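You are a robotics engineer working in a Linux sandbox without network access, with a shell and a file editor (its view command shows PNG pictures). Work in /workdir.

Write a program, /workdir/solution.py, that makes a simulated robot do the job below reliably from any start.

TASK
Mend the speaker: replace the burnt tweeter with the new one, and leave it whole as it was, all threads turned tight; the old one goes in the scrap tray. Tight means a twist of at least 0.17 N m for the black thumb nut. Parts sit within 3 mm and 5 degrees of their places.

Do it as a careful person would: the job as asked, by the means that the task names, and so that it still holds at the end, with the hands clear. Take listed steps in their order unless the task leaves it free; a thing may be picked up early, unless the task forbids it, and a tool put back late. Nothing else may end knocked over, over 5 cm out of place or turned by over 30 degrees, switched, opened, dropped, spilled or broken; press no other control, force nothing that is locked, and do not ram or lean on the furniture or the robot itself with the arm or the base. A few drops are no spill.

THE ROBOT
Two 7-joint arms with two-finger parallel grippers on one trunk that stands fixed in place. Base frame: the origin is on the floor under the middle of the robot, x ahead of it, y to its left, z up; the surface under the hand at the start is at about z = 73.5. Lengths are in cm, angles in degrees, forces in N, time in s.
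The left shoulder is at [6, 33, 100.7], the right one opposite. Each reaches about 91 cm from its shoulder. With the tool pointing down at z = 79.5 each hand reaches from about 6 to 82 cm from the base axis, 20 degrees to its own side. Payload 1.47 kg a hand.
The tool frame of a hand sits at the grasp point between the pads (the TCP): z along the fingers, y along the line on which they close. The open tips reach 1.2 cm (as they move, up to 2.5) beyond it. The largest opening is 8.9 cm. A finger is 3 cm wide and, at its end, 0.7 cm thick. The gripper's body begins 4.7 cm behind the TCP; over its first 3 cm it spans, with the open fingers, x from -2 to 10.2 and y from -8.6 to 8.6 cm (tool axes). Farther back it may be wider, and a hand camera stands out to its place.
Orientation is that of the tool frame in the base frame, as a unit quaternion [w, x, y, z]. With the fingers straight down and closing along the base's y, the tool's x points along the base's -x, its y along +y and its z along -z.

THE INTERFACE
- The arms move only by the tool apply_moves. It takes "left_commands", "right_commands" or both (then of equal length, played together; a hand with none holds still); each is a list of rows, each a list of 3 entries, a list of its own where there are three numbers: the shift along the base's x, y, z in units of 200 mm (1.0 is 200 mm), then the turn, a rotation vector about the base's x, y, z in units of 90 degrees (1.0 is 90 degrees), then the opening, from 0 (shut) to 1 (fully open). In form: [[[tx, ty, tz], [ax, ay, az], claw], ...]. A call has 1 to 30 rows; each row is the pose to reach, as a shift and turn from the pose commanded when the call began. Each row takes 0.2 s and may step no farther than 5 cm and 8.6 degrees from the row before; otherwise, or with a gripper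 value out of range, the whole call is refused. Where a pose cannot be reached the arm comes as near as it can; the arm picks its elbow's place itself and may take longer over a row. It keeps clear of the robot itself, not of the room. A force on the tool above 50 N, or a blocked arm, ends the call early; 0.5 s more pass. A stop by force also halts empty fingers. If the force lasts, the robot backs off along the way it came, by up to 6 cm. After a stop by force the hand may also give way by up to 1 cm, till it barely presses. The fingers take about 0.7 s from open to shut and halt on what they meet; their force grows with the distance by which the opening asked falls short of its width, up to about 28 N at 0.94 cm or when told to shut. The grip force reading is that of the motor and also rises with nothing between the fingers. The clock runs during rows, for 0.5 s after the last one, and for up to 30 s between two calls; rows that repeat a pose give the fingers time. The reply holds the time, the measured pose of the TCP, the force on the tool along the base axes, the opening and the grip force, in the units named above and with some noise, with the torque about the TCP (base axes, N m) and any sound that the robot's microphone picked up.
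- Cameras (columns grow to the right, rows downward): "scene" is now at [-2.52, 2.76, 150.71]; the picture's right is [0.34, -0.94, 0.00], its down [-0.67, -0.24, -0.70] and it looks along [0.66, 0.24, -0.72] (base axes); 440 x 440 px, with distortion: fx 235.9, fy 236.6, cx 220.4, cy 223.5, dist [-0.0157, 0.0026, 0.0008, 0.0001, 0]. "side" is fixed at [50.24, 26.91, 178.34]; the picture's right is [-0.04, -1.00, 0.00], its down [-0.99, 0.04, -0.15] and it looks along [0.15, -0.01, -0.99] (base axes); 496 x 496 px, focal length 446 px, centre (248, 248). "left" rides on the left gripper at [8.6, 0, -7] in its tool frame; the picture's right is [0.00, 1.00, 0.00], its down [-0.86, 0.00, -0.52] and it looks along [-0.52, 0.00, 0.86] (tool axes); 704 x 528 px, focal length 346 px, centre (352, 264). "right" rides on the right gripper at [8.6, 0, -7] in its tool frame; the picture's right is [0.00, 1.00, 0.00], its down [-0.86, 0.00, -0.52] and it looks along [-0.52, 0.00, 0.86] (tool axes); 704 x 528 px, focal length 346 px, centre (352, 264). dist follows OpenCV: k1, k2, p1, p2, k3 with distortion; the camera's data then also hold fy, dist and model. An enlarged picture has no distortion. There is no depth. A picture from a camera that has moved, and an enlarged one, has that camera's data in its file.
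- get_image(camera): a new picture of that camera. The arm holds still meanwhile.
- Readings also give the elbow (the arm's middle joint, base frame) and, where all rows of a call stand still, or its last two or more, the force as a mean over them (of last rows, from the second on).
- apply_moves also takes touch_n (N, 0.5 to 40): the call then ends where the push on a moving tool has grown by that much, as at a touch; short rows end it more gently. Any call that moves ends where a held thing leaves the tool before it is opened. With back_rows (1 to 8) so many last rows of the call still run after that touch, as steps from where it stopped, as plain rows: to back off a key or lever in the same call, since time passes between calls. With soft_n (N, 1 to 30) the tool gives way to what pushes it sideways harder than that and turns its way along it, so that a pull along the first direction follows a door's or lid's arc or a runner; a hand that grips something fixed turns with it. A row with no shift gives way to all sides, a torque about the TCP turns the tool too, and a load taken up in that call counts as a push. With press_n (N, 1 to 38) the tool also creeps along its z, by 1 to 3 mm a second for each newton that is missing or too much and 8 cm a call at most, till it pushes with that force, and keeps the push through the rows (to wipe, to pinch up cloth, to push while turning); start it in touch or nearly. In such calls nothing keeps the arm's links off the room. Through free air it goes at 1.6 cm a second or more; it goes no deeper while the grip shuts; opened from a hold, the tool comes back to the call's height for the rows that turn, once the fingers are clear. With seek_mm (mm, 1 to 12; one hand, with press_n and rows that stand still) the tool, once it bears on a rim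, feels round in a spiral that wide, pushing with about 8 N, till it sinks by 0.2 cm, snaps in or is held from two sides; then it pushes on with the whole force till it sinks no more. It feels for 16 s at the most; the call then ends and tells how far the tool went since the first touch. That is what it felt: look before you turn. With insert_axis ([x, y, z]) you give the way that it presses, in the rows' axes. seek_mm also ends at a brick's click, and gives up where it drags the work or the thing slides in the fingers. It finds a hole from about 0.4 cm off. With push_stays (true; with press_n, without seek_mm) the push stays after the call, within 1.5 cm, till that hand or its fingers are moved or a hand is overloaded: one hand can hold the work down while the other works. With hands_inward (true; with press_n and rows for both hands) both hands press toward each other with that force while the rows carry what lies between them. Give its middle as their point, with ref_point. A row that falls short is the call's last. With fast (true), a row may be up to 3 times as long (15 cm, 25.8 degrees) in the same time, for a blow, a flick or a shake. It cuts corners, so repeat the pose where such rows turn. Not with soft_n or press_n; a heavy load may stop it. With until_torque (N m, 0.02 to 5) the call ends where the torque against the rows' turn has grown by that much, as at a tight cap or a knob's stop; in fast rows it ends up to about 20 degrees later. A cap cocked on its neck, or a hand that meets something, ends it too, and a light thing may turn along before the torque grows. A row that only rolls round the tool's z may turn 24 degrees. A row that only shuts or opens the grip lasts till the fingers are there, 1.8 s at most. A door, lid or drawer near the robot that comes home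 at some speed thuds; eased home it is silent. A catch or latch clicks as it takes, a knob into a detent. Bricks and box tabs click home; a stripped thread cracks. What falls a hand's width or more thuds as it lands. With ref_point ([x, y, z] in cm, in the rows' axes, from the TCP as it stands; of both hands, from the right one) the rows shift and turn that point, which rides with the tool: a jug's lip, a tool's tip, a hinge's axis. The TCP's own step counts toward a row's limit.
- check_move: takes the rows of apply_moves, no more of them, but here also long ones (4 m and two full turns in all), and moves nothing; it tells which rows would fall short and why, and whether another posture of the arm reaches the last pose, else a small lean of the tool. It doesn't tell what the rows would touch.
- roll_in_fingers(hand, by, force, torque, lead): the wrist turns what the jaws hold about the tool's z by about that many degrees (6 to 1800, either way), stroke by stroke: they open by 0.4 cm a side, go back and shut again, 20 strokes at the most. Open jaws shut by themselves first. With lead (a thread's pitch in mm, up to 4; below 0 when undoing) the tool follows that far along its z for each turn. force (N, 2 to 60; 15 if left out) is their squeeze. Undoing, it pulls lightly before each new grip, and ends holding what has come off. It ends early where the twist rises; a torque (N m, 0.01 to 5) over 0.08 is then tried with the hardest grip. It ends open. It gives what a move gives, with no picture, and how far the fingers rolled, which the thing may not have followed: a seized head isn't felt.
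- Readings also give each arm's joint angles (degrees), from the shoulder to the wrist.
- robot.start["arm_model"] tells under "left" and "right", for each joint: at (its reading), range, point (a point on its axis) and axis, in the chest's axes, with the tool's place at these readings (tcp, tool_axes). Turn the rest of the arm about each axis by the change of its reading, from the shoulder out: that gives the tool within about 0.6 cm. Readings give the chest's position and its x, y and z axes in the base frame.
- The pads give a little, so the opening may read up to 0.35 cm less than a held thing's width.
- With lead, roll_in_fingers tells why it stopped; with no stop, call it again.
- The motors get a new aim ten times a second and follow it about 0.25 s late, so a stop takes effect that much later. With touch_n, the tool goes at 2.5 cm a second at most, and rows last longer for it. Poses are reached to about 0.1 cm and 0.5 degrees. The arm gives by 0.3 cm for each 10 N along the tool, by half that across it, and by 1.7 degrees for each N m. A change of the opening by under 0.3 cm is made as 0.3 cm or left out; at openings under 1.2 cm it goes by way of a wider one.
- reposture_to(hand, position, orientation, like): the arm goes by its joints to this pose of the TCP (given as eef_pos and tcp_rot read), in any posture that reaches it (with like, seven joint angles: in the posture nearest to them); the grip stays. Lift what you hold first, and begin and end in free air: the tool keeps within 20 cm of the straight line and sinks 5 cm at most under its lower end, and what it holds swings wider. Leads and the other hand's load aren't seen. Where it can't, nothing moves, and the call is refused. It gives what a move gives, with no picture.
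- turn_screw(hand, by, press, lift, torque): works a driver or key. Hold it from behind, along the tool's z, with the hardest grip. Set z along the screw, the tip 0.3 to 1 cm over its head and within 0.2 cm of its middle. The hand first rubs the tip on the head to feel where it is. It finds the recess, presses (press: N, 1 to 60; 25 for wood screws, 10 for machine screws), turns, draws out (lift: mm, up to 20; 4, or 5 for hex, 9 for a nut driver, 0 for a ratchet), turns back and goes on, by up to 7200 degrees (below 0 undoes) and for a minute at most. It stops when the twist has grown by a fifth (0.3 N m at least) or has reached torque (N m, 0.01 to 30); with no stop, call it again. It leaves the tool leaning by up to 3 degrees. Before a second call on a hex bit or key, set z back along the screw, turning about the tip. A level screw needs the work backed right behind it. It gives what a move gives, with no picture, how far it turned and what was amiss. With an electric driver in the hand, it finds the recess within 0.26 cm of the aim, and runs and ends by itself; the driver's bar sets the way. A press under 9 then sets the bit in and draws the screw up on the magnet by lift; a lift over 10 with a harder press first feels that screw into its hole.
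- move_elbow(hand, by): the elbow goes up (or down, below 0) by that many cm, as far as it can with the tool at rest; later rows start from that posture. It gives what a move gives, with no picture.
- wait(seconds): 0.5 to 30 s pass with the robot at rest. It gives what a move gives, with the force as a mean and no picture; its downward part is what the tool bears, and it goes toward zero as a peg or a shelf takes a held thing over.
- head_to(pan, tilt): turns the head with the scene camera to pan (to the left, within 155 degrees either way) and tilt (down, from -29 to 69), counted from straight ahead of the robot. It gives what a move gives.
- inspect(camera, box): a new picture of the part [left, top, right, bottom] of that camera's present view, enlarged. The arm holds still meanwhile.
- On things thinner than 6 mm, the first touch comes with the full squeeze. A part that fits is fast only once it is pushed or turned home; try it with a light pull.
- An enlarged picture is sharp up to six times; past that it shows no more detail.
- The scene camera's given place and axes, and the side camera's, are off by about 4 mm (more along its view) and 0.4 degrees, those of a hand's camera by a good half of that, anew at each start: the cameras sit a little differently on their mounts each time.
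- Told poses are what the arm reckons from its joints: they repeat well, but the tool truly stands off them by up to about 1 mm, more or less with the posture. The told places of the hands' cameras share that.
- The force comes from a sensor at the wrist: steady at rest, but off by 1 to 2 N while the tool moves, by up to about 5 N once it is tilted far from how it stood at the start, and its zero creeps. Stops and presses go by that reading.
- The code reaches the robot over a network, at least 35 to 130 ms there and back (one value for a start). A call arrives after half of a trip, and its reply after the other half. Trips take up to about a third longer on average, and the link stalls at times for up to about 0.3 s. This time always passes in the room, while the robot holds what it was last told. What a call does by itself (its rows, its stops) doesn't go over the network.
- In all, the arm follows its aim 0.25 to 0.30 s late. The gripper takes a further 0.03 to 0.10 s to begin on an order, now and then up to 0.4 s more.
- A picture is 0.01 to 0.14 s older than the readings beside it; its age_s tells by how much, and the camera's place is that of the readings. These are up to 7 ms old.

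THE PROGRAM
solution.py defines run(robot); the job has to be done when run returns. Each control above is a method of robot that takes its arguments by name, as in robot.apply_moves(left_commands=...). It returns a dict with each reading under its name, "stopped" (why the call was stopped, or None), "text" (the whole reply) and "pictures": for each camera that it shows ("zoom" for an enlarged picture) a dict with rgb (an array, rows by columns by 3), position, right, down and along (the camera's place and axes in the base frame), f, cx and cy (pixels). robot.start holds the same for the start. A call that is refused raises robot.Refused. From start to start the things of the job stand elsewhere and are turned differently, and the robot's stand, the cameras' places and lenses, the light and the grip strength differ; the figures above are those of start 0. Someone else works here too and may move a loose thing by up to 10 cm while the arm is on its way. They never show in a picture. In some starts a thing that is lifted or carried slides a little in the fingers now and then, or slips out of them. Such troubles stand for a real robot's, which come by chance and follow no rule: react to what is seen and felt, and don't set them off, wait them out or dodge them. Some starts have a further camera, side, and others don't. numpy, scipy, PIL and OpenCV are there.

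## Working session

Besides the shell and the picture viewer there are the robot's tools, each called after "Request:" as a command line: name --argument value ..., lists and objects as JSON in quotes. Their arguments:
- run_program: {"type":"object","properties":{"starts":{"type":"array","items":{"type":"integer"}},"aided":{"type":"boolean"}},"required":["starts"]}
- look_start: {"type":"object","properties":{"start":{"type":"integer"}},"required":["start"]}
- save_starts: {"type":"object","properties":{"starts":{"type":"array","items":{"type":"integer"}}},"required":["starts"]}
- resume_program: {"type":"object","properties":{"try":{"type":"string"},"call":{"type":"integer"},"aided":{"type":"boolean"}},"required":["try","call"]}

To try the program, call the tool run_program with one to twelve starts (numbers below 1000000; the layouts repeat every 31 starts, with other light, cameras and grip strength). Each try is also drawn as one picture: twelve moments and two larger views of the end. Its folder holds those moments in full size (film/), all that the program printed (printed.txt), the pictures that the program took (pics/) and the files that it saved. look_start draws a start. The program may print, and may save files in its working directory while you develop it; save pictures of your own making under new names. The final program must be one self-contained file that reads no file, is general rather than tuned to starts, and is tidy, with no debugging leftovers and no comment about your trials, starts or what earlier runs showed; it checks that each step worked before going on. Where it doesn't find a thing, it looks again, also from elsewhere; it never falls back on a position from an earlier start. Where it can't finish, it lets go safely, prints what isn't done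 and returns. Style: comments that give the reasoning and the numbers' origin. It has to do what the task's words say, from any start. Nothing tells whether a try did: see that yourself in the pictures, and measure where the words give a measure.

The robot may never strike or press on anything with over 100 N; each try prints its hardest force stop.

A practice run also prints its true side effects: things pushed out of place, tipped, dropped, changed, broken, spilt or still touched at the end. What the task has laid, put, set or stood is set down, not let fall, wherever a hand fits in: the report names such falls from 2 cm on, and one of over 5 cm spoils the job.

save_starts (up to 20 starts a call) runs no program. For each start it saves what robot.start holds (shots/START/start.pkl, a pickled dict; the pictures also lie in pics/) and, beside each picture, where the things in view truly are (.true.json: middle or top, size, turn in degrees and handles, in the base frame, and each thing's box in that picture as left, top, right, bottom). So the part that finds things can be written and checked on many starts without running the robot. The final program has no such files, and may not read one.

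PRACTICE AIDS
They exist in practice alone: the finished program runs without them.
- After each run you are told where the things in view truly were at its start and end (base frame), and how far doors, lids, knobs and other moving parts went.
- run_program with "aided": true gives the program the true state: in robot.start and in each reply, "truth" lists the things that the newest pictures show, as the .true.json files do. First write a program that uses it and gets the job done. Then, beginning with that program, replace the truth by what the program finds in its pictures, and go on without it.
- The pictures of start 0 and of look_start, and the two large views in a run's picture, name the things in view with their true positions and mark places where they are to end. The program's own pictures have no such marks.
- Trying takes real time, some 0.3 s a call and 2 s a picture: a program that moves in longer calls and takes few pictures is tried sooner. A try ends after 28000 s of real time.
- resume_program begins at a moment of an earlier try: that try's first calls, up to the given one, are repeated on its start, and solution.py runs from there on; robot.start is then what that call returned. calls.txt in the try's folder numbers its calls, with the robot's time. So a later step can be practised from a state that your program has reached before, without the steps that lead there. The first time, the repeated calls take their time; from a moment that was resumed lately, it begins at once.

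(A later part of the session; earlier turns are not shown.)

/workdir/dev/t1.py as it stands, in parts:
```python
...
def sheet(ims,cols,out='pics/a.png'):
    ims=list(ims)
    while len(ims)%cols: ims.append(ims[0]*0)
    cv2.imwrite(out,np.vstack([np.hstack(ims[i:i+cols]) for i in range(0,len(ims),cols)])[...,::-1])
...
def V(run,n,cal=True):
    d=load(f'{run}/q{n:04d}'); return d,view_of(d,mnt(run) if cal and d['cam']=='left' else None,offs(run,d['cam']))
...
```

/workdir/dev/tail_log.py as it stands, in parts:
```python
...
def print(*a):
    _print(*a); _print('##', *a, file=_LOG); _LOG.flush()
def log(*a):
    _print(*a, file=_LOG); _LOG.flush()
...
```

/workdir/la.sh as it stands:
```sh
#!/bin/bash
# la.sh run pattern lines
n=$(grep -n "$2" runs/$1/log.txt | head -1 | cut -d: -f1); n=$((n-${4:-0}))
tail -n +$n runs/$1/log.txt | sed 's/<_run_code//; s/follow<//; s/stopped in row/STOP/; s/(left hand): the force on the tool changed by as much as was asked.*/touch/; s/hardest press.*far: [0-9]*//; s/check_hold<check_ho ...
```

Request:
run_program --starts '[1,3,11,19,22,30,4,5,6,7,9,10]' --aided true

```text
start 1: the program ran to its end; ended at 946 s after 611 calls; force stops 0; side effects: none; picture: runs/015_start1/film.png
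truly, at the start (base frame, cm): cherry wall speaker middle [67.3, 21.6, 78.3], turned -40.0 degrees; new tweeter middle [57.4, 1.5, 75.1], turned 39.0 degrees; aluminium face plate middle [62.1, 26.0, 81.7], turned -40.0 degrees; black thumb nut middle [59.2, 22.5, 83.1], turned -40.0 degrees; black thumb nut middle [65.0, 29.4, 83.1], turned -40.0 degrees; burnt tweeter middle [62.1, 26.0, 80.8], turned -40.0 degrees; scrap top [66.0, 44.5, 73.9], turned -90.0 degrees; scrap tray middle [66.0, 44.5, 74.7], turned -90.0 degrees
truly, at the end (base frame, cm): cherry wall speaker middle [67.1, 21.6, 78.3], turned -40.0 degrees; new tweeter middle [61.9, 25.9, 80.8], turned 120.0 degrees; aluminium face plate middle [61.9, 26.0, 81.7], turned -40.0 degrees; black thumb nut middle [59.0, 22.5, 83.1], turned 73.0 degrees; black thumb nut middle [64.7, 29.4, 83.1], turned 92.0 degrees; burnt tweeter middle [66.3, 44.6, 75.5], turned -30.0 degrees; scrap top [66.0, 44.5, 73.9], turned -90.0 degrees; scrap tray middle [66.0, 44.5, 74.7], turned -90.0 degrees
Done: find the speaker, the tray and the new tweeter.
Done: measure the speaker.
Done: take off the near nut.
Done: take off the far nut.
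Done: take off the face plate.
Done: put the burnt tweeter in the scrap tray.
Done: put the new tweeter in.
Done: put the face plate back.
Trouble: the far nut isn't down on the face plate.
Trouble: the far nut isn't down on the face plate.
Trouble: the far nut isn't down on the face plate.
Trouble: the far nut isn't down on the face plate.
Trouble: the far nut isn't down on the face plate.
Trouble: the far nut isn't down on the face plate.
Done: screw the far nut tight.
Trouble: the near nut didn't take the thread.
Done: screw the near nut tight.
Done: slide the speaker back.

start 3: the program ran to its end; ended at 655 s after 372 calls; force stops 0; side effects: none; picture: runs/015_start3/film.png
truly, at the start (base frame, cm): cherry wall speaker middle [69.0, 7.8, 78.3], turned -74.0 degrees; new tweeter middle [53.5, -1.3, 75.1], turned 57.0 degrees; aluminium face plate middle [67.0, 14.4, 81.7], turned -74.0 degrees; black thumb nut middle [62.7, 13.1, 83.1], turned -74.0 degrees; black thumb nut middle [71.4, 15.6, 83.1], turned -74.0 degrees; burnt tweeter middle [67.0, 14.4, 80.8], turned -74.0 degrees; scrap top [66.0, 39.5, 73.9], turned -90.0 degrees; scrap tray middle [66.0, 39.5, 74.7], turned -90.0 degrees
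truly, at the end (base frame, cm): cherry wall speaker middle [68.9, 7.9, 78.3], turned -73.0 degrees; new tweeter middle [66.9, 14.4, 80.8], turned 104.0 degrees; aluminium face plate middle [66.9, 14.4, 81.7], turned -73.0 degrees; black thumb nut middle [62.6, 13.1, 83.1], turned 50.0 degrees; black thumb nut middle [71.3, 15.7, 83.1], turned 63.0 degrees; burnt tweeter middle [66.0, 39.6, 75.5], turned -53.0 degrees; scrap top [66.0, 39.5, 73.9], turned -90.0 degrees; scrap tray middle [66.0, 39.5, 74.7], turned -90.0 degrees; leaflet middle [97.4, 35.2, 86.8], turned -91.0 degrees
Done: find the speaker, the tray and the new tweeter.
Done: measure the speaker.
Done: take off the near nut.
Done: take off the far nut.
Done: take off the face plate.
Done: put the burnt tweeter in the scrap tray.
Done: put the new tweeter in.
Done: put the face plate back.
Done: screw the far nut tight.
Done: screw the near nut tight.
Done: slide the speaker back.

start 11: the program ran to its end; ended at 723 s after 398 calls; force stops 0; side effects: none; picture: runs/015_start11/film.png
truly, at the start (base frame, cm): cherry wall speaker middle [71.6, 18.5, 78.3], turned -46.0 degrees; new tweeter middle [78.8, -3.6, 75.1], turned 167.0 degrees; aluminium face plate middle [66.9, 23.4, 81.7], turned -46.0 degrees; black thumb nut middle [63.7, 20.2, 83.1], turned -46.0 degrees; black thumb nut middle [70.2, 26.5, 83.1], turned -46.0 degrees; burnt tweeter middle [66.9, 23.4, 80.8], turned -46.0 degrees; scrap top [71.0, 44.5, 73.9], turned -90.0 degrees; scrap tray middle [71.0, 44.5, 74.7], turned -90.0 degrees
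truly, at the end (base frame, cm): cherry wall speaker middle [71.6, 18.5, 78.3], turned -46.0 degrees; new tweeter middle [66.9, 23.4, 80.8], turned -117.0 degrees; aluminium face plate middle [66.9, 23.4, 81.7], turned -46.0 degrees; black thumb nut middle [63.6, 20.3, 83.1], turned 108.0 degrees; black thumb nut middle [70.1, 26.5, 83.1], turned 88.0 degrees; burnt tweeter middle [71.0, 44.6, 75.5], turned -36.0 degrees; scrap top [71.0, 44.5, 73.9], turned -90.0 degrees; scrap tray middle [71.0, 44.5, 74.7], turned -90.0 degrees
Done: find the speaker, the tray and the new tweeter.
Done: measure the speaker.
Done: take off the near nut.
Done: take off the far nut.
Done: take off the face plate.
Done: put the burnt tweeter in the scrap tray.
Trouble: the new tweeter slipped out of the fingers.
Done: put the new tweeter in.
Done: put the face plate back.
Done: screw the far nut tight.
Done: screw the near nut tight.
Done: slide the speaker back.

start 19: the program ran to its end; ended at 980 s after 625 calls; force stops 0; side effects: none; picture: runs/015_start19/film.png
truly, at the start (base frame, cm): cherry wall speaker middle [65.6, 8.4, 78.3], turned -85.0 degrees; new tweeter middle [77.9, -19.3, 75.1], turned -107.0 degrees; aluminium face plate middle [64.9, 15.2, 81.7], turned -85.0 degrees; black thumb nut middle [60.5, 14.8, 83.1], turned -85.0 degrees; black thumb nut middle [69.4, 15.6, 83.1], turned -85.0 degrees; burnt tweeter middle [64.9, 15.2, 80.8], turned -85.0 degrees; scrap top [66.0, 39.5, 73.9], turned -90.0 degrees; scrap tray middle [66.0, 39.5, 74.7], turned -90.0 degrees
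truly, at the end (base frame, cm): cherry wall speaker middle [65.6, 8.4, 78.3], turned -85.0 degrees; new tweeter middle [77.9, -19.3, 75.1], turned -107.0 degrees; aluminium face plate middle [59.6, 66.6, 74.2], turned -58.0 degrees; black thumb nut middle [55.1, 31.1, 74.2], turned 43.0 degrees; black thumb nut middle [64.7, 57.1, 74.2], turned 67.0 degrees; burnt tweeter middle [65.3, 15.4, 81.8], turned -84.0 degrees; scrap top [66.0, 39.5, 73.9], turned -90.0 degrees
Done: find the speaker, the tray and the new tweeter.
Done: measure the speaker.
Done: take off the near nut.
Trouble: something lies where the far nut was to go.
Done: take off the far nut.
Done: take off the face plate.
Trouble: the burnt tweeter slipped out of the fingers.
Trouble: the burnt tweeter is nowhere to be seen.
Trouble: the burnt tweeter doesn't stay where it is seen.
Trouble: the burnt tweeter doesn't stay where it is seen.
Trouble: the burnt tweeter doesn't stay where it is seen.
Trouble: the burnt tweeter doesn't stay where it is seen.
Trouble: the burnt tweeter doesn't stay where it is seen.
Trouble: the burnt tweeter doesn't stay where it is seen.
Not done: put the burnt tweeter in the scrap tray; put the new tweeter in; put the face plate back; screw the far nut tight; screw the near nut tight; slide the speaker back

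start 22: the program ran to its end; ended at 740 s after 423 calls; force stops 0; side effects: none; picture: runs/015_start22/film.png
truly, at the start (base frame, cm): cherry wall speaker middle [69.9, 18.3, 78.3], turned -151.0 degrees; new tweeter middle [67.4, -12.4, 75.1], turned 80.0 degrees; aluminium face plate middle [75.8, 21.5, 81.7], turned -151.0 degrees; black thumb nut middle [73.7, 25.5, 83.1], turned -151.0 degrees; black thumb nut middle [78.0, 17.6, 83.1], turned -151.0 degrees; burnt tweeter middle [75.8, 21.6, 80.8], turned -151.0 degrees; scrap top [66.0, 39.5, 73.9], turned -90.0 degrees; scrap tray middle [66.0, 39.5, 74.7], turned -90.0 degrees
truly, at the end (base frame, cm): cherry wall speaker middle [69.2, 18.5, 78.3], turned -150.0 degrees; new tweeter middle [75.0, 21.9, 80.8], turned 73.0 degrees; aluminium face plate middle [75.1, 22.0, 81.7], turned -149.0 degrees; black thumb nut middle [72.8, 25.8, 83.1], turned -8.0 degrees; black thumb nut middle [77.4, 18.0, 83.1], turned -14.0 degrees; burnt tweeter middle [65.9, 39.6, 75.5], turned -126.0 degrees; scrap top [66.0, 39.5, 73.9], turned -90.0 degrees; scrap tray middle [66.0, 39.5, 74.7], turned -90.0 degrees; leaflet middle [99.9, 43.5, 86.8], turned -86.0 degrees
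Done: find the speaker, the tray and the new tweeter.
Done: measure the speaker.
Done: take off the near nut.
Done: take off the far nut.
Done: take off the face plate.
Done: put the burnt tweeter in the scrap tray.
Done: put the new tweeter in.
Done: put the face plate back.
Done: screw the far nut tight.
Done: screw the near nut tight.
Done: slide the speaker back.

start 30: the program ran to its end; ended at 702 s after 403 calls; force stops 0; side effects: none; picture: runs/015_start30/film.png
truly, at the start (base frame, cm): cherry wall speaker middle [74.5, 15.0, 78.3], turned -104.0 degrees; new tweeter middle [55.3, 0.4, 75.1], turned 95.0 degrees; aluminium face plate middle [76.1, 21.6, 81.7], turned -104.0 degrees; black thumb nut middle [71.7, 22.7, 83.1], turned -104.0 degrees; black thumb nut middle [80.5, 20.5, 83.1], turned -104.0 degrees; burnt tweeter middle [76.1, 21.6, 80.8], turned -104.0 degrees; scrap top [66.0, 39.5, 73.9], turned -90.0 degrees; scrap tray middle [66.0, 39.5, 74.7], turned -90.0 degrees
truly, at the end (base frame, cm): cherry wall speaker middle [74.1, 15.1, 78.3], turned -101.0 degrees; new tweeter middle [75.3, 21.8, 80.8], turned 115.0 degrees; aluminium face plate middle [75.4, 21.8, 81.7], turned -101.0 degrees; black thumb nut middle [70.9, 22.6, 83.1], turned 39.0 degrees; black thumb nut middle [79.7, 21.0, 83.1], turned 39.0 degrees; burnt tweeter middle [65.9, 39.6, 75.5], turned -75.0 degrees; scrap top [66.0, 39.5, 73.9], turned -90.0 degrees; scrap tray middle [66.0, 39.5, 74.7], turned -90.0 degrees; leaflet middle [98.6, 39.5, 86.8], turned -83.0 degrees
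Done: find the speaker, the tray and the new tweeter.
Done: measure the speaker.
Done: take off the near nut.
Done: take off the far nut.
Done: take off the face plate.
Done: put the burnt tweeter in the scrap tray.
Done: put the new tweeter in.
Done: put the face plate back.
Done: screw the far nut tight.
Done: screw the near nut tight.
Done: slide the speaker back.

start 4: the program ran to its end; ended at 851 s after 568 calls; force stops 0; side effects: none; picture: runs/015_start4/film.png
truly, at the start (base frame, cm): cherry wall speaker middle [65.8, 16.5, 78.3], turned -64.0 degrees; new tweeter middle [67.8, -4.2, 75.1], turned -28.0 degrees; aluminium face plate middle [62.8, 22.6, 81.7], turned -64.0 degrees; black thumb nut middle [58.8, 20.6, 83.1], turned -64.0 degrees; black thumb nut middle [66.9, 24.6, 83.1], turned -64.0 degrees; burnt tweeter middle [62.8, 22.6, 80.8], turned -64.0 degrees; scrap top [66.0, 39.5, 73.9], turned -90.0 degrees; scrap tray middle [66.0, 39.5, 74.7], turned -90.0 degrees
truly, at the end (base frame, cm): cherry wall speaker middle [65.7, 16.6, 78.3], turned -64.0 degrees; new tweeter middle [62.7, 22.7, 80.8], turned 56.0 degrees; aluminium face plate middle [62.7, 22.7, 81.7], turned -64.0 degrees; black thumb nut middle [56.1, -4.1, 74.2], turned 38.0 degrees; black thumb nut middle [66.8, 24.7, 83.1], turned 86.0 degrees; burnt tweeter middle [66.5, 39.6, 75.5], turned -43.0 degrees; scrap top [66.0, 39.5, 73.9], turned -90.0 degrees; scrap tray middle [66.0, 39.5, 74.7], turned -90.0 degrees; leaflet middle [97.9, 40.3, 86.8], turned -92.0 degrees
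Done: find the speaker, the tray and the new tweeter.
Done: measure the speaker.
Done: take off the near nut.
Done: take off the far nut.
Done: take off the face plate.
Done: put the burnt tweeter in the scrap tray.
Done: put the new tweeter in.
Done: put the face plate back.
Trouble: the far nut isn't down on the face plate.
Trouble: the far nut isn't down on the face plate.
Trouble: the far nut isn't down on the face plate.
Trouble: the far nut isn't down on the face plate.
Trouble: the far nut isn't down on the face plate.
Trouble: the far nut isn't down on the face plate.
Trouble: the far nut isn't down on the face plate.
Trouble: the far nut isn't down on the face plate.
Not done: screw the far nut tight; screw the near nut tight; slide the speaker back

start 5: the program ran to its end; ended at 719 s after 422 calls; force stops 0; side effects: none; picture: runs/015_start5/film.png
truly, at the start (base frame, cm): cherry wall speaker middle [73.2, 12.6, 78.3], turned -91.0 degrees; new tweeter middle [63.5, -11.6, 75.1], turned 143.0 degrees; aluminium face plate middle [73.3, 19.4, 81.7], turned -91.0 degrees; black thumb nut middle [68.8, 19.5, 83.1], turned -91.0 degrees; black thumb nut middle [77.8, 19.4, 83.1], turned -91.0 degrees; burnt tweeter middle [73.3, 19.4, 80.8], turned -91.0 degrees; scrap top [71.0, 39.5, 73.9], turned -90.0 degrees
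truly, at the end (base frame, cm): cherry wall speaker middle [72.4, 12.9, 78.3], turned -92.0 degrees; new tweeter middle [72.6, 19.7, 80.8], turned -149.0 degrees; aluminium face plate middle [72.7, 19.7, 81.7], turned -92.0 degrees; black thumb nut middle [68.1, 19.9, 83.1], turned 28.0 degrees; black thumb nut middle [77.1, 19.6, 83.1], turned 46.0 degrees; burnt tweeter middle [71.0, 39.4, 75.5], turned -68.0 degrees; scrap top [71.0, 39.5, 73.9], turned -90.0 degrees; scrap tray middle [71.0, 39.5, 74.7], turned -90.0 degrees
Done: find the speaker, the tray and the new tweeter.
Done: measure the speaker.
Done: take off the near nut.
Done: take off the far nut.
Done: take off the face plate.
Done: put the burnt tweeter in the scrap tray.
Done: put the new tweeter in.
Done: put the face plate back.
Done: screw the far nut tight.
Done: screw the near nut tight.
Done: slide the speaker back.

start 6: the program ran to its end; ended at 826 s after 539 calls; force stops 0; side effects: none; picture: runs/015_start6/film.png
truly, at the start (base frame, cm): cherry wall speaker middle [71.0, 20.6, 78.3], turned -84.0 degrees; new tweeter middle [59.7, 1.7, 75.1], turned 116.0 degrees; aluminium face plate middle [70.3, 27.3, 81.7], turned -84.0 degrees; black thumb nut middle [65.8, 26.9, 83.1], turned -84.0 degrees; black thumb nut middle [74.7, 27.8, 83.1], turned -84.0 degrees; burnt tweeter middle [70.3, 27.3, 80.8], turned -84.0 degrees; scrap top [66.0, 44.5, 73.9], turned -90.0 degrees; scrap tray middle [66.0, 44.5, 74.7], turned -90.0 degrees
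truly, at the end (base frame, cm): cherry wall speaker middle [70.9, 20.6, 78.3], turned -84.0 degrees; new tweeter middle [70.1, 27.4, 80.8], turned 138.0 degrees; aluminium face plate middle [70.2, 27.4, 81.7], turned -84.0 degrees; black thumb nut middle [65.7, 26.9, 83.1], turned 51.0 degrees; black thumb nut middle [74.6, 27.9, 83.1], turned 49.0 degrees; burnt tweeter middle [65.9, 44.5, 75.5], turned -73.0 degrees; scrap top [66.0, 44.5, 73.9], turned -90.0 degrees; scrap tray middle [66.0, 44.5, 74.7], turned -90.0 degrees
Done: find the speaker, the tray and the new tweeter.
Done: measure the speaker.
Done: take off the near nut.
Done: take off the far nut.
Done: take off the face plate.
Done: put the burnt tweeter in the scrap tray.
Done: put the new tweeter in.
Done: put the face plate back.
Done: screw the far nut tight.
Trouble: the near nut isn't down on the face plate.
Trouble: the near nut isn't down on the face plate.
Trouble: the near nut isn't down on the face plate.
Trouble: the near nut isn't down on the face plate.
Trouble: the near nut isn't down on the face plate.
Done: screw the near nut tight.
Done: slide the speaker back.

start 7: the program ran to its end; ended at 691 s after 387 calls; force stops 0; side effects: none; picture: runs/015_start7/film.png
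truly, at the start (base frame, cm): cherry wall speaker middle [65.8, 5.5, 78.3], turned -102.0 degrees; new tweeter middle [57.1, -19.5, 75.1], turned -148.0 degrees; aluminium face plate middle [67.2, 12.2, 81.7], turned -102.0 degrees; black thumb nut middle [62.8, 13.1, 83.1], turned -102.0 degrees; black thumb nut middle [71.6, 11.2, 83.1], turned -102.0 degrees; burnt tweeter middle [67.2, 12.2, 80.8], turned -102.0 degrees; scrap top [66.0, 39.5, 73.9], turned -90.0 degrees
truly, at the end (base frame, cm): cherry wall speaker middle [65.8, 5.6, 78.3], turned -102.0 degrees; new tweeter middle [67.2, 12.2, 80.8], turned -114.0 degrees; aluminium face plate middle [67.2, 12.2, 81.7], turned -102.0 degrees; black thumb nut middle [62.8, 13.1, 83.1], turned 125.0 degrees; black thumb nut middle [71.6, 11.3, 83.1], turned 19.0 degrees; burnt tweeter middle [66.4, 39.7, 75.5], turned -80.0 degrees; scrap top [66.0, 39.5, 73.9], turned -90.0 degrees; scrap tray middle [66.0, 39.5, 74.7], turned -90.0 degrees
Done: find the speaker, the tray and the new tweeter.
Done: measure the speaker.
Done: take off the near nut.
Done: take off the far nut.
Done: take off the face plate.
Done: put the burnt tweeter in the scrap tray.
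Done: put the new tweeter in.
Done: put the face plate back.
Done: screw the far nut tight.
Done: screw the near nut tight.
Done: slide the speaker back.

start 9: the program ran to its end; ended at 715 s after 413 calls; force stops 0; side effects: none; picture: runs/015_start9/film.png
truly, at the start (base frame, cm): cherry wall speaker middle [65.0, 1.2, 78.3], turned -117.0 degrees; new tweeter middle [58.5, -19.0, 75.1], turned 25.0 degrees; aluminium face plate middle [68.1, 7.3, 81.7], turned -117.0 degrees; black thumb nut middle [64.1, 9.3, 83.1], turned -117.0 degrees; black thumb nut middle [72.1, 5.3, 83.1], turned -117.0 degrees; burnt tweeter middle [68.1, 7.3, 80.8], turned -117.0 degrees; scrap top [66.0, 39.5, 73.9], turned -90.0 degrees; scrap tray middle [66.0, 39.5, 74.7], turned -90.0 degrees
truly, at the end (base frame, cm): cherry wall speaker middle [64.6, 1.7, 78.3], turned -115.0 degrees; new tweeter middle [67.5, 7.8, 80.8], turned 44.0 degrees; aluminium face plate middle [67.5, 7.8, 81.7], turned -115.0 degrees; black thumb nut middle [63.4, 9.7, 83.1], turned -5.0 degrees; black thumb nut middle [71.5, 5.9, 83.1], turned 8.0 degrees; burnt tweeter middle [66.2, 39.5, 75.5], turned -77.0 degrees; scrap top [66.0, 39.5, 73.9], turned -90.0 degrees; scrap tray middle [66.0, 39.5, 74.7], turned -90.0 degrees; leaflet middle [98.6, -12.0, 86.8], turned 90.0 degrees
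Done: find the speaker, the tray and the new tweeter.
Done: measure the speaker.
Done: take off the near nut.
Done: take off the far nut.
Done: take off the face plate.
Done: put the burnt tweeter in the scrap tray.
Done: put the new tweeter in.
Done: put the face plate back.
Done: screw the far nut tight.
Done: screw the near nut tight.
Done: slide the speaker back.

start 10: the program ran to its end; ended at 1108 s after 737 calls; force stops 0; side effects: none; picture: runs/015_start10/film.png
truly, at the start (base frame, cm): cherry wall speaker middle [70.9, 27.3, 78.3], turned -54.0 degrees; new tweeter middle [58.6, 0.9, 75.1], turned 156.0 degrees; aluminium face plate middle [66.9, 32.8, 81.7], turned -54.0 degrees; black thumb nut middle [63.3, 30.2, 83.1], turned -54.0 degrees; black thumb nut middle [70.5, 35.5, 83.1], turned -54.0 degrees; burnt tweeter middle [66.9, 32.8, 80.8], turned -54.0 degrees; scrap top [66.0, 49.5, 73.9], turned -90.0 degrees; scrap tray middle [66.0, 49.5, 74.7], turned -90.0 degrees
truly, at the end (base frame, cm): cherry wall speaker middle [70.8, 27.4, 78.3], turned -53.0 degrees; new tweeter middle [66.8, 32.8, 80.8], turned -135.0 degrees; aluminium face plate middle [66.8, 32.9, 81.7], turned -53.0 degrees; black thumb nut middle [63.2, 30.2, 83.1], turned -149.0 degrees; black thumb nut middle [70.4, 35.5, 83.1], turned 72.0 degrees; burnt tweeter middle [65.9, 49.6, 75.5], turned -38.0 degrees; scrap top [66.0, 49.5, 73.9], turned -90.0 degrees; scrap tray middle [66.0, 49.5, 74.7], turned -90.0 degrees
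Done: find the speaker, the tray and the new tweeter.
Done: measure the speaker.
Done: take off the near nut.
Done: take off the far nut.
Done: take off the face plate.
Done: put the burnt tweeter in the scrap tray.
Done: put the new tweeter in.
Done: put the face plate back.
Trouble: the far nut isn't down on the face plate.
Trouble: the far nut isn't down on the face plate.
Trouble: the far nut isn't down on the face plate.
Done: screw the far nut tight.
Trouble: the near nut isn't down on the face plate.
Trouble: the near nut isn't down on the face plate.
Trouble: the near nut isn't down on the face plate.
Trouble: the near nut isn't down on the face plate.
Trouble: the near nut isn't down on the face plate.
Trouble: the near nut isn't down on the face plate.
Trouble: the near nut isn't down on the face plate.
Trouble: the near nut isn't down on the face plate.
Not done: screw the near nut tight; slide the speaker back
```

```bash
cd /workdir && for s in 1 4 6 10 3; do echo "== $s"; grep -A4 "get_image.*check_down" runs/015_start$s/log.txt | grep -v "^--" | grep "see " | head -4 | cut -c1-190; done; ./la.sh 015_start19 "burnt tweeter slipped" 34 8 200
```

```text
== 1
    see speaker 1.5 True [62.11 26.09 81.  ] 49.6 [0.99, 0.99, 0.99, 0.99]  TRUE [([62.1, 26.0, 81.7], -40.0, 0)]
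    see speaker 1.5 True [62.08 26.09 81.  ] 49.7 [0.99, 0.99, 0.99, 0.99]  TRUE [([62.1, 26.0, 81.7], -40.0, 0)]
    see speaker 1.5 True [62.05 26.1  81.  ] 49.9 [0.99, 0.99, 0.99, 0.99]  TRUE [([62.1, 26.0, 81.7], -40.0, 0)]
    see speaker 1.5 True [62.07 26.09 81.  ] 49.9 [0.98, 0.98, 0.98, 0.98]  TRUE [([62.1, 26.0, 81.7], -40.0, 0)]
== 4
    see speaker 1.5 True [62.83 22.59 81.  ] 25.8 [0.98, 0.98, 0.98, 0.98]  TRUE [([62.8, 22.7, 81.7], -64.0, 0)]
    see speaker 1.5 True [62.85 22.6  81.  ] 25.8 [0.99, 0.99, 0.99, 0.99]  TRUE [([62.8, 22.7, 81.7], -64.0, 0)]
    see speaker 1.5 True [62.83 22.62 81.  ] 25.9 [0.99, 0.99, 0.99, 0.99]  TRUE [([62.8, 22.7, 81.7], -64.0, 0)]
    see speaker 1.5 True [62.81 22.62 81.  ] 26.0 [0.98, 0.98, 0.98, 0.98]  TRUE [([62.7, 22.7, 81.7], -64.0, 0)]
== 6
    see speaker 1.5 True [70.28 27.37 81.  ] 6.1 [0.98, 0.97, 0.96, 0.95]  TRUE [([70.3, 27.4, 81.7], -84.0, 0)]
    see far nut 1.5 True [74.72 27.9  82.4 ] 0.0 [0.8, 0.8, 0.73, 0.46] [0.73] TRUE [([66.0, 56.5, 74.2], 65.0, 0), ([74.7, 27.9, 83.1], 48.0, 0)]
    see speaker 1.5 True [70.22 27.38 81.  ] 6.2 [0.99, 0.99, 0.95, 0.94]  TRUE [([70.2, 27.4, 81.7], -84.0, 0)]
    see near nut 1.5 False [0.81, 0.81, 0.54, 0.47] [0.15] TRUE [([65.7, 26.9, 83.1], 53.0, 0), ([74.6, 27.9, 83.1], 48.0, 0)]
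== 10
    see speaker 1.5 True [66.99 32.84 81.  ] 36.4 [0.99, 0.99, 0.99, 0.99]  TRUE [([66.9, 32.9, 81.7], -54.0, 0)]
    see speaker 1.5 True [66.97 32.84 81.  ] 36.4 [0.99, 0.99, 0.99, 0.99]  TRUE [([66.9, 32.9, 81.7], -54.0, 0)]
    see speaker 1.5 True [66.97 32.88 81.  ] 36.4 [0.99, 0.99, 0.99, 0.99]  TRUE [([66.9, 32.9, 81.7], -54.0, 0)]
    see speaker 1.5 True [66.98 32.87 81.  ] 36.5 [0.99, 0.99, 0.99, 0.98]  TRUE [([66.9, 32.9, 81.7], -54.0, 0)]
== 3
    see speaker 1.5 True [66.92 14.33 81.  ] 16.5 [0.99, 0.99, 0.99, 0.99]  TRUE [([67.0, 14.4, 81.7], -73.0, 0)]
    see far nut 1.5 True [71.22 15.65 82.4 ] 0.0 [0.89, 0.89, 0.86, 0.53] [0.86] TRUE [([55.7, 30.1, 74.2], 66.0, 0), ([71.3, 15.7, 83.1], 63.0, 0)]
    see speaker 1.5 True [66.86 14.34 81.  ] 16.7 [0.98, 0.98, 0.98, 0.98]  TRUE [([66.9, 14.4, 81.7], -73.0, 0)]
    see near nut 1.5 True [62.53 13.08 82.4 ] 0.0 [0.84, 0.84, 0.73, 0.57] [0.73] TRUE [([62.6, 13.1, 83.1], 50.0, 0), ([71.3, 15.7, 83.1], 63.0, 0)]
176 get_image look<approach<pick_up<scrap_burnt_tweeter
    see speaker 1.5 True [64.85 15.12 81.  ] 5.4 [0.96, 0.96, 0.94, 0.94]  TRUE [([59.6, 66.6, 74.2], -58.0, 0)]
    see burnt tweeter 1.5 True [64.89 15.13 81.  ] 0.0 [0.89, 0.89, 0.38, 0.36]  TRUE [([64.9, 15.2, 80.8], -85.0, 0)]
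177 t328.2 move<close_on<pick_up<scrap_burnt_tweeter l [64.91, 15.04, 86.53] f-14.9 l0.2 F [0.0, 0.3, -0.7] T 0.0 w 6.36 g 0.0
178 t330.2 close_on<pick_up<scrap_burnt_tweeter l [64.91, 15.09, 83.54] f-14.9 l0.2 F [0.1, 0.3, -0.3] T -0.01 w 6.36 g 0.0
179 t331.8 set_claw<close_on<pick_up<scrap_burnt_tweeter l [64.91, 15.09, 83.56] f-14.9 l0.2 F [-0.1, 0.1, -0.3] T -0.02 w 4.61 g 27.8
180 t333.8 pick_up<scrap_burnt_tweeter l [64.91, 15.14, 86.19] f-14.9 l0.2 F [-0.2, 0.4, -1.4] T -0.01 w 4.61 g 28.0
181 t335.0 move<travel<scrap_burnt_tweeter l [64.87, 15.15, 89.72] f-14.9 l0.1 F [0.1, 0.3, -0.2] T -0.01 w 0.43 g 3.2 STOP 3 (left hand): the held thing left the tool; the commanded pose is now the m
## Trouble: the burnt tweeter slipped out of the fingers.
182 t336.0 set_claw<back_off l [64.87, 15.16, 89.7] f-14.9 l0.2 F [-0.5, 0.3, -0.5] T -0.01 w 1.88 g 0.0
183 t337.2 move<rise<unfold<look_out l [64.9, 15.16, 93.99] f-14.9 l0.2 F [0.0, 0.2, -0.5] T -0.01 w 1.88 g 0.1
184 t338.8 unfold<look_out<hunt<approach<pick_up<scrap_burnt_tweeter l [59.37, 16.86, 95.99] f-16.6 l20.1 F [-0.1, 0.0, -0.4] T -0.01 w 1.88 g 0.0 elbow [13.21, 30.91, 129.51] [15.6, 4.4, 1.3, 120.0, 
185 get_image look<look_out<hunt<approach<pick_up<scrap_burnt_tweeter
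    see speaker 1.5 True [64.87 15.1  81.  ] 5.3 [0.99, 0.99, 0.98, 0.98]  TRUE [([59.6, 66.6, 74.2], -58.0, 0)]
    see burnt tweeter 25.6 False [0.68, 0.51, 0.42, 0.41]  TRUE [([65.3, 15.4, 81.8], -84.0, 26)]
186 t342.0 unfold<look_out<hunt<approach<pick_up<scrap_burnt_tweeter l [59.25, 25.81, 96.0] f-7.5 l20.1 F [-0.3, 0.3, -0.3] T -0.02 w 1.88 g 0.1 elbow [11.62, 32.18, 129.91] [10.8, 0.7, -3.1, 124.4, -
187 get_image look<look_out<hunt<approach<pick_up<scrap_burnt_tweeter
    see speaker 1.5 True [64.87 15.12 81.  ] 5.3 [0.98, 0.98, 0.97, 0.97]  TRUE [([59.6, 66.6, 74.2], -58.0, 0)]
    see burnt tweeter 25.6 False [0.48, 0.44, 0.42, 0.41]  TRUE [([65.3, 15.4, 81.8], -84.0, 26)]
188 t345.9 unfold<look_out<hunt<approach<pick_up<scrap_burnt_tweeter l [59.71, 7.67, 96.0] f-25.2 l19.9 F [-0.3, 0.4, -0.3] T -0.03 w 1.88 g 0.1 elbow [17.11, 31.1, 128.3] [-4.3, 12.8, 31.4, 111.2, -1
189 get_image look<look_out<hunt<approach<pick_up<scrap_burnt_tweeter
    see speaker 1.5 True [64.85 15.13 81.  ] 5.3 [0.99, 0.99, 0.96, 0.96]  TRUE [([59.6, 66.6, 74.2], -58.0, 0)]
    see burnt tweeter 25.6 False [0.46, 0.42, 0.41, 0.4]  TRUE [([65.3, 15.4, 81.8], -84.0, 26)]
190 t349.4 unfold<look_out<hunt<approach<pick_up<scrap_burnt_tweeter l [60.4, 21.18, 115.92] f-12.4 l20.0 F [-0.1, 0.5, -0.5] T -0.03 w 1.88 g 0.1 elbow [11.49, 31.81, 129.91] [6.2, 0.7, 6.2, 91.2, -0
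191 get_image look<look_out<hunt<approach<pick_up<scrap_burnt_tweeter
    see speaker 1.5 True [64.84 15.11 81.  ] 5.3 [0.99, 0.99, 0.99, 0.99]  TRUE [([59.6, 66.6, 74.2], -58.0, 0)]
    see burnt tweeter 41.6 True [65.4  15.51 82.8 ] 0.0 [0.75, 0.69, 0.68, 0.68]  TRUE [([65.3, 15.4, 81.8], -84.0, 26)]
192 t351.7 set_claw<approach<pick_up<scrap_burnt_tweeter l [60.4, 21.19, 115.92] f-12.4 l20.0 F [-0.2, 0.4, -0.4] T -0.03 w 6.44 g 0.2
193 t353.9 unfold<travel<approach<pick_up<scrap_burnt_tweeter l [65.35, 15.55, 97.16] f-16.3 l0.1 F [-0.2, 0.1, -0.5] T -0.01 w 6.44 g 0.1 elbow [24.39, 27.82, 123.51] [15.4, 29.9, 1.3, 75.6, -0.6, 74
194 t355.6 move<travel<approach<pick_up l [65.45, 15.44, 95.15] f-15.3 l0.2 F [-0.2, 0.1, -0.3] T -0.01 w 6.44 g 0.0
195 get_image look<approach<pick_up<scrap_burnt_tweeter
    see speaker 1.5 True [64.88 15.09 81.  ] 5.2 [0.98, 0.98, 0.98, 0.98]  TRUE [([59.6, 66.6, 74.2], -58.0, 0)]
    see burnt tweeter 1.5 False [0.55, 0.49, 0.31, 0.31]  TRUE [([65.3, 15.4, 81.8], -84.0, 26)]
    see burnt tweeter 13 False [0.52, 0.49, 0.41, 0.37]  TRUE [([65.3, 15.4, 81.8], -84.0, 26)]
```

```bash
cd /workdir && cat > dev/t12.py <<'E'
exec(open('dev/t1.py').read())
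import re
ims=[]
for s in (1,4,6,10,3,7):
    run=f'015_start{s}'; L=open(f'runs/{run}/log.txt').read().split('\n')
    idx=[i for i,l in enumerate(L) if 'get_image' in l and 'check_down' in l]
    for i in (idx[0],idx[-1]):
        print(s,*[l[:110] for l in L[i+2:i+5]],sep=' | ')
        n=int(L[i+2].split()[0]); d,v=V(run,n)
        ims.append(cv2.resize(v.rgb.astype(np.uint8),(300,300),interpolation=cv2.INTER_CUBIC))
sheet(ims,6)
E
python dev/t12.py
```

```text
1 | 298 inspect look_closely<see<see<check_down<screw_on | 299 inspect look_closely<see<see<check_down<screw_on | 300 inspect look_closely<see<see<check_down<screw_on
1 | 610 inspect look_closely<see<see<check_down<screw_on |     see near nut 1.5 True [59.01 22.57 82.4 ] 0.0 [0.77, 0.77, 0.68, 0.48] [0.68] TRUE [([59.0, 22.5, 83.1], 7 | ## Done: screw the near nut tight.
4 | 327 inspect look_closely<see<see<check_down<screw_on | 328 inspect look_closely<see<see<check_down<screw_on | 329 inspect look_closely<see<see<check_down<screw_on
4 | 565 inspect look_closely<see<see<check_down<screw_on | 566 inspect look_closely<see<see<check_down<screw_on | 567 inspect look_closely<see<see<check_down<screw_on
6 | 297 inspect look_closely<see<see<check_down<screw_on |     see far nut 1.5 True [74.72 27.9  82.4 ] 0.0 [0.8, 0.8, 0.73, 0.46] [0.73] TRUE [([66.0, 56.5, 74.2], 65.0 | ## Done: screw the far nut tight.
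6 | 538 inspect look_closely<see<see<check_down<screw_on |     see near nut 1.5 True [65.69 26.96 82.4 ] -0.1 [0.83, 0.83, 0.63, 0.48] [0.63] TRUE [([65.7, 26.9, 83.1],  | ## Done: screw the near nut tight.
10 | 298 inspect look_closely<see<see<check_down<screw_on | 299 inspect look_closely<see<see<check_down<screw_on | 300 inspect look_closely<see<see<check_down<screw_on
10 | 734 inspect look_closely<see<see<check_down<screw_on | 735 inspect look_closely<see<see<check_down<screw_on | 736 inspect look_closely<see<see<check_down<screw_on
3 | 296 inspect look_closely<see<see<check_down<screw_on |     see far nut 1.5 True [71.22 15.65 82.4 ] 0.0 [0.89, 0.89, 0.86, 0.53] [0.86] TRUE [([55.7, 30.1, 74.2], 66 | ## Done: screw the far nut tight.
3 | 371 inspect look_closely<see<see<check_down<screw_on |     see near nut 1.5 True [62.53 13.08 82.4 ] 0.0 [0.84, 0.84, 0.73, 0.57] [0.73] TRUE [([62.6, 13.1, 83.1], 5 | ## Done: screw the near nut tight.
7 | 311 inspect look_closely<see<see<check_down<screw_on |     see far nut 1.5 True [71.71 11.26 82.4 ] 0.0 [0.91, 0.87, 0.86, 0.47] [0.91] TRUE [([70.0, 27.5, 74.2], 15 | ## Done: screw the far nut tight.
7 | 386 inspect look_closely<see<see<check_down<screw_on |     see near nut 1.5 True [62.89 13.12 82.4 ] 0.0 [0.86, 0.86, 0.7, 0.51] [0.7] TRUE [([62.8, 13.1, 83.1], 125 | ## Done: screw the near nut tight.
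```

View /workdir/pics/a.png

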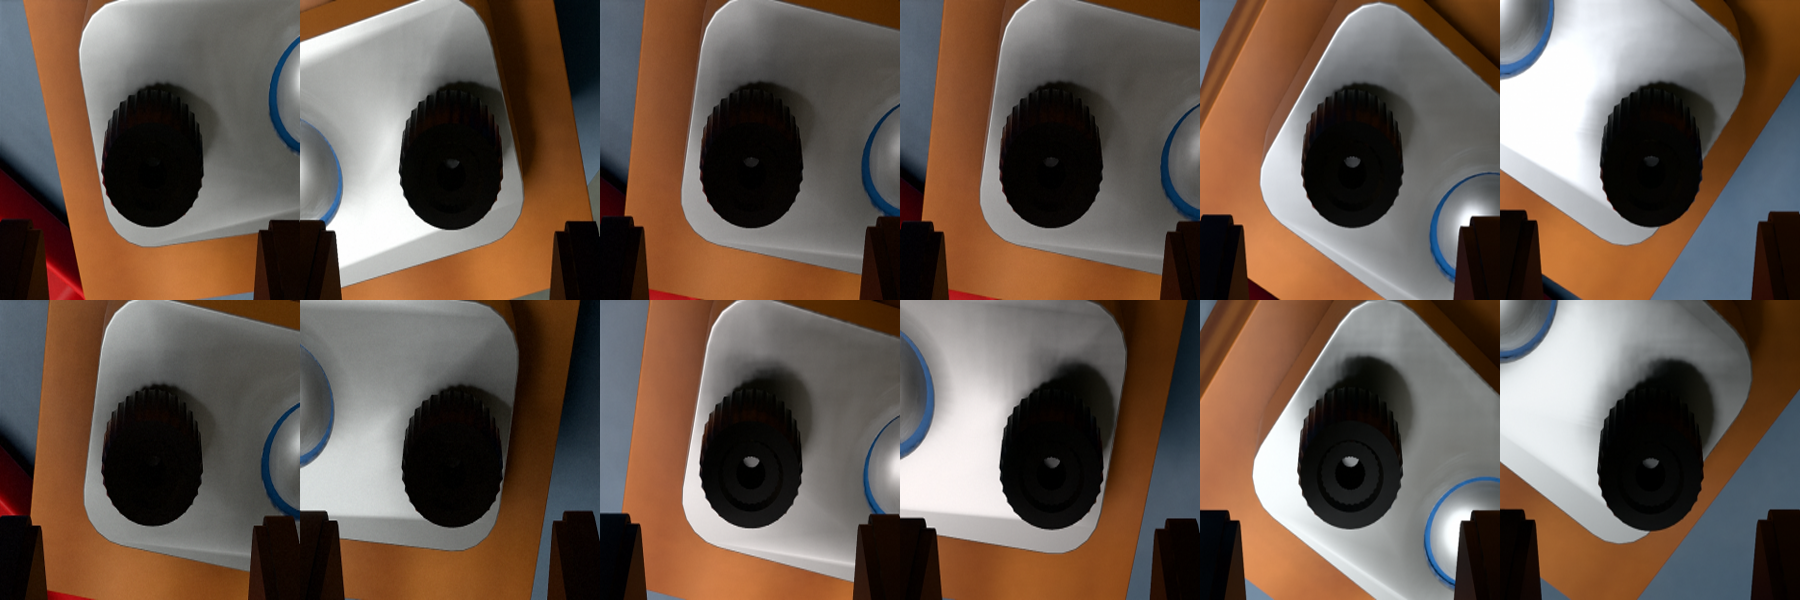

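```bash
cd /workdir && ./la.sh 015_start11 "tweeter slipped" 14 6 190; ./la.sh 015_start19 "something lies where" 6 5 190; ./la.sh 015_start1 "didn't take" 10 9 170; for s in 1 3 11 19 22 30 4 5 6 7 9 10; do echo -n "$s: "; grep "  held" runs/015_start$s/log.txt | python -c "
import sys,re
for l in sys.stdin:
    v=[float(x) for x in re.findall(r'-?\d+\.\d*',l)]
    print('(%.1f %.2f %.0f|%.2f)'%(v[0],v[2],v[3]*57,max(v[6:])),end=' ')
print()"; done
```

```text
    held [-0.24 -0.01  2.56] [ 0.5   0.   -0.87] [0.92, 0.92, 0.92]
    see near nut 1.5 False [0.0] [0.0] TRUE [([62.1, 0.4, 74.2], 52.0, 0), ([67.6, 56.0, 74.2], 95.0, 0)]
201 inspect look_closely<see<see<see_again<set_aside
    see near nut 13 False [0.34, 0.32, 0.3, 0.27] [0.1] TRUE [([62.1, 0.4, 74.2], 52.0, 0), ([67.6, 56.0, 74.2], 95.0, 0)]
202 t377.8 move<lower<set_aside<fit_new_tweeter l [61.19, -6.92, 86.58] f-36.0 l29.8 F [-0.5, 0.8, -2.1] T -0.05 w 4.55 g 27.6
203 t380.6 lower<set_aside<fit_new_tweeter l [61.23, -6.86, 81.08] f-35.7 l29.6 F [-0.4, 1.0, -0.9] T -0.06 w 1.24 g 2.7 STOP 12 (left hand): the held thing left the tool; the commanded pose
## Trouble: the new tweeter slipped out of the fingers.
204 t381.7 set_claw<back_off l [61.24, -6.82, 81.08] f-35.7 l29.6 F [-0.6, 0.9, -1.3] T -0.05 w 2.81 g 0.1
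205 t384.4 back_off l [61.21, -6.87, 85.1] f-35.7 l29.6 F [-0.8, 0.8, -1.3] T -0.02 w 2.81 g 0.0
206 t385.9 move<rise<unfold<look_out l [61.19, -6.85, 94.07] f-35.7 l29.7 F [-0.7, 1.0, -1.1] T -0.04 w 2.81 g 0.1
207 t387.2 unfold<look_out<hunt<approach<pick_up<fit_new_tweeter l [57.53, -4.13, 95.99] f-35.6 l20.3 F [-0.2, 1.4, -0.8] T -0.05 w 2.81 g 0.1 elbow [19.9, 27.72, 126.49] [11.4, 20.6, 27.6, 
208 get_image look<look_out<hunt<approach<pick_up<fit_new_tweeter
    see speaker 1.5 True [66.84 23.49 81.  ] 44.3 [0.99, 0.99, 0.93, 0.93]  TRUE [([64.1, 65.5, 74.2], -61.0, 0)]
    see new tweeter 25.6 True [62.02 -7.42 75.3 ] 0.0 [0.95, 0.42, 0.4, 0.31]  TRUE [([62.0, -7.5, 75.1], 169.0, 0)]
    held [-0.14  0.03  2.79] [ 0.01 -0.   -1.  ] [0.84, 0.83, 0.82]
    see scrap tray 1.5 True [65.89 39.3  73.5 ] -0.4 [0.85, 0.8, 0.64, 0.25]  TRUE [([66.0, 39.5, 74.7], -90.0, 0)]
134 t262.3 move<lower<set_aside<take_off_nut l [69.07, 51.05, 85.29] f15.9 l0.5 F [-0.2, 0.2, -0.3] T -0.01 w 2.32 g 28.2
135 t266.5 lower<set_aside<take_off_nut l [69.16, 51.03, 77.1] f15.9 l0.5 F [-0.4, 0.3, -0.2] T -0.02 w 2.32 g 27.5
136 t268.1 lower<set_aside<take_off_nut l [69.18, 51.05, 76.91] f15.9 l0.3 F [-0.4, 0.3, 0.0] T -0.01 w 2.32 g 27.5 STOP 5 touch
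## Trouble: something lies where the far nut was to go.
    see speaker 1.5 True [61.99 26.07 81.  ] 50.3 [0.99, 0.99, 0.98, 0.98]  TRUE [([62.0, 26.0, 81.7], -40.0, 0)]
520 t784.5 move<lower<start_nut<screw_on l [59.24, 22.63, 87.55] f33.8 l0.2 F [-1.1, -0.1, 0.0] T 0.0 w 2.4 g 27.7
521 t785.8 lower<start_nut<screw_on l [59.25, 22.73, 86.57] f33.9 l0.2 F [-1.2, -0.4, 0.2] T 0.0 w 2.4 g 28.2
522 t788.0 lower<start_nut<screw_on l [59.27, 22.73, 85.93] f33.9 l0.2 F [-0.5, 0.3, 0.7] T -0.01 w 2.33 g 28.4 STOP 8 touch
523 t790.2 start_nut<screw_on l [59.23, 22.53, 85.9] f-15.9 l0.2 F [-0.8, -0.8, 0.0] T -0.01 w 2.33 g 28.1
524 t792.5 start_nut<screw_on l [59.14, 22.37, 85.9] f-66.1 l0.3 F [-1.6, -0.9, 0.2] T 0.0 w 2.33 g 28.3
525 t794.7 start_nut<screw_on l [58.96, 22.34, 85.82] f-116.0 l0.6 F [-3.6, -1.0, 0.5] T 0.0 w 2.33 g 28.0
526 t795.9 lifts_off<start_nut<screw_on l [59.02, 22.38, 86.16] f-115.9 l0.4 F [-1.1, -0.3, 0.1] T 0.0 w 2.33 g 28.1
527 t797.8 lifts_off<start_nut<screw_on l [58.99, 22.39, 87.39] f-115.9 l0.4 F [-0.8, -0.1, 0.1] T -0.01 w 2.33 g 27.7
## Trouble: the near nut didn't take the thread.
1: (-0.1 2.80 -0|0.63) (-0.1 2.80 -0|0.87) (-0.0 2.37 -0|0.89) (0.0 2.56 0|0.87) (-0.0 2.59 0|0.91) (-0.0 2.48 -0|0.92) (-0.0 2.70 0|0.85) (-0.1 2.87 0|0.82) (-0.3 2.86 0|0.83) 
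3: (-0.1 2.68 -0|0.82) (-0.1 2.79 0|0.90) (-0.0 2.41 0|0.90) (-0.0 2.57 -0|0.89) (0.0 2.52 0|0.91) (0.1 2.35 0|0.94) (-0.1 2.73 0|0.74) (-0.0 2.77 0|0.78) 
11: (-0.0 2.82 -0|0.76) (-0.1 2.86 -0|0.89) (0.0 2.37 -0|0.92) (-0.0 2.61 -0|0.90) (-0.2 2.56 28|0.92) (-0.0 2.63 0|0.91) (-0.1 2.48 0|0.89) (-0.1 2.70 -0|0.87) (-0.1 2.80 -0|0.88) 
19: (-0.1 2.82 -0|0.70) (-0.1 2.79 1|0.84) (-0.1 3.46 1|0.83) (0.0 2.41 -0|0.87) 
22: (-0.1 2.82 0|0.87) (0.1 2.69 -1|0.67) (-0.0 2.39 0|0.78) (-0.0 2.57 1|0.85) (0.2 2.06 0|0.90) (-0.2 2.65 2|0.72) (0.0 2.41 0|0.91) (-0.1 2.71 0|0.79) (-0.1 2.72 -0|0.76) 
30: (0.1 2.72 -0|0.90) (-0.0 2.71 -0|0.88) (-0.0 2.51 0|0.90) (-0.0 2.50 -0|0.90) (-0.0 2.59 -0|0.90) (0.1 2.45 0|0.94) (0.0 2.68 0|0.87) (-0.1 2.74 -0|0.86) 
4: (-0.1 2.57 1|0.64) (-0.0 2.77 0|0.85) (0.0 2.44 -0|0.91) (-0.0 2.59 -0|0.87) (-0.1 2.55 10|0.93) (0.0 2.64 -0|0.92) (-0.0 2.90 -0|0.95) (-0.1 2.74 0|0.74) 
5: (-0.1 2.74 -0|0.83) (-0.1 2.81 -0|0.89) (-0.0 2.47 -0|0.93) (-0.1 2.63 0|0.88) (-0.1 2.58 10|0.95) (0.0 2.53 0|0.91) (-0.1 2.40 0|0.91) (-0.1 2.89 0|0.66) (-0.1 2.78 -0|0.87) 
6: (0.0 2.69 0|0.88) (0.0 2.76 -0|0.86) (-0.0 2.39 -0|0.90) (0.0 2.54 -0|0.86) (-0.0 2.51 -0|0.90) (0.0 2.39 -0|0.89) (0.0 2.73 -0|0.81) (-0.0 2.84 0|0.88) 
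7: (0.0 2.80 0|0.78) (-0.0 2.79 -0|0.83) (0.0 2.49 -0|0.90) (-0.0 2.65 -0|0.86) (-0.1 2.49 10|0.92) (0.1 2.62 0|0.89) (0.0 2.42 -0|0.90) (-0.1 2.86 -0|0.81) (-0.1 2.75 -0|0.81) 
9: (-0.0 2.67 -0|0.68) (-0.0 2.76 -0|0.72) (-0.0 2.48 0|0.91) (0.0 2.58 -0|0.88) (-0.1 2.50 10|0.98) (-0.0 2.60 0|0.87) (0.0 2.47 -0|0.92) (0.0 2.72 -1|0.76) (-0.0 2.64 -0|0.77) 
10: (0.1 2.87 -0|0.65) (0.1 2.77 0|0.85) (0.0 2.44 -0|0.92) (0.0 2.49 0|0.92) (0.0 2.63 0|0.93) (-0.0 2.46 -0|0.91) (-0.0 2.75 -0|0.78) (-0.1 2.69 -0|0.79) 
```

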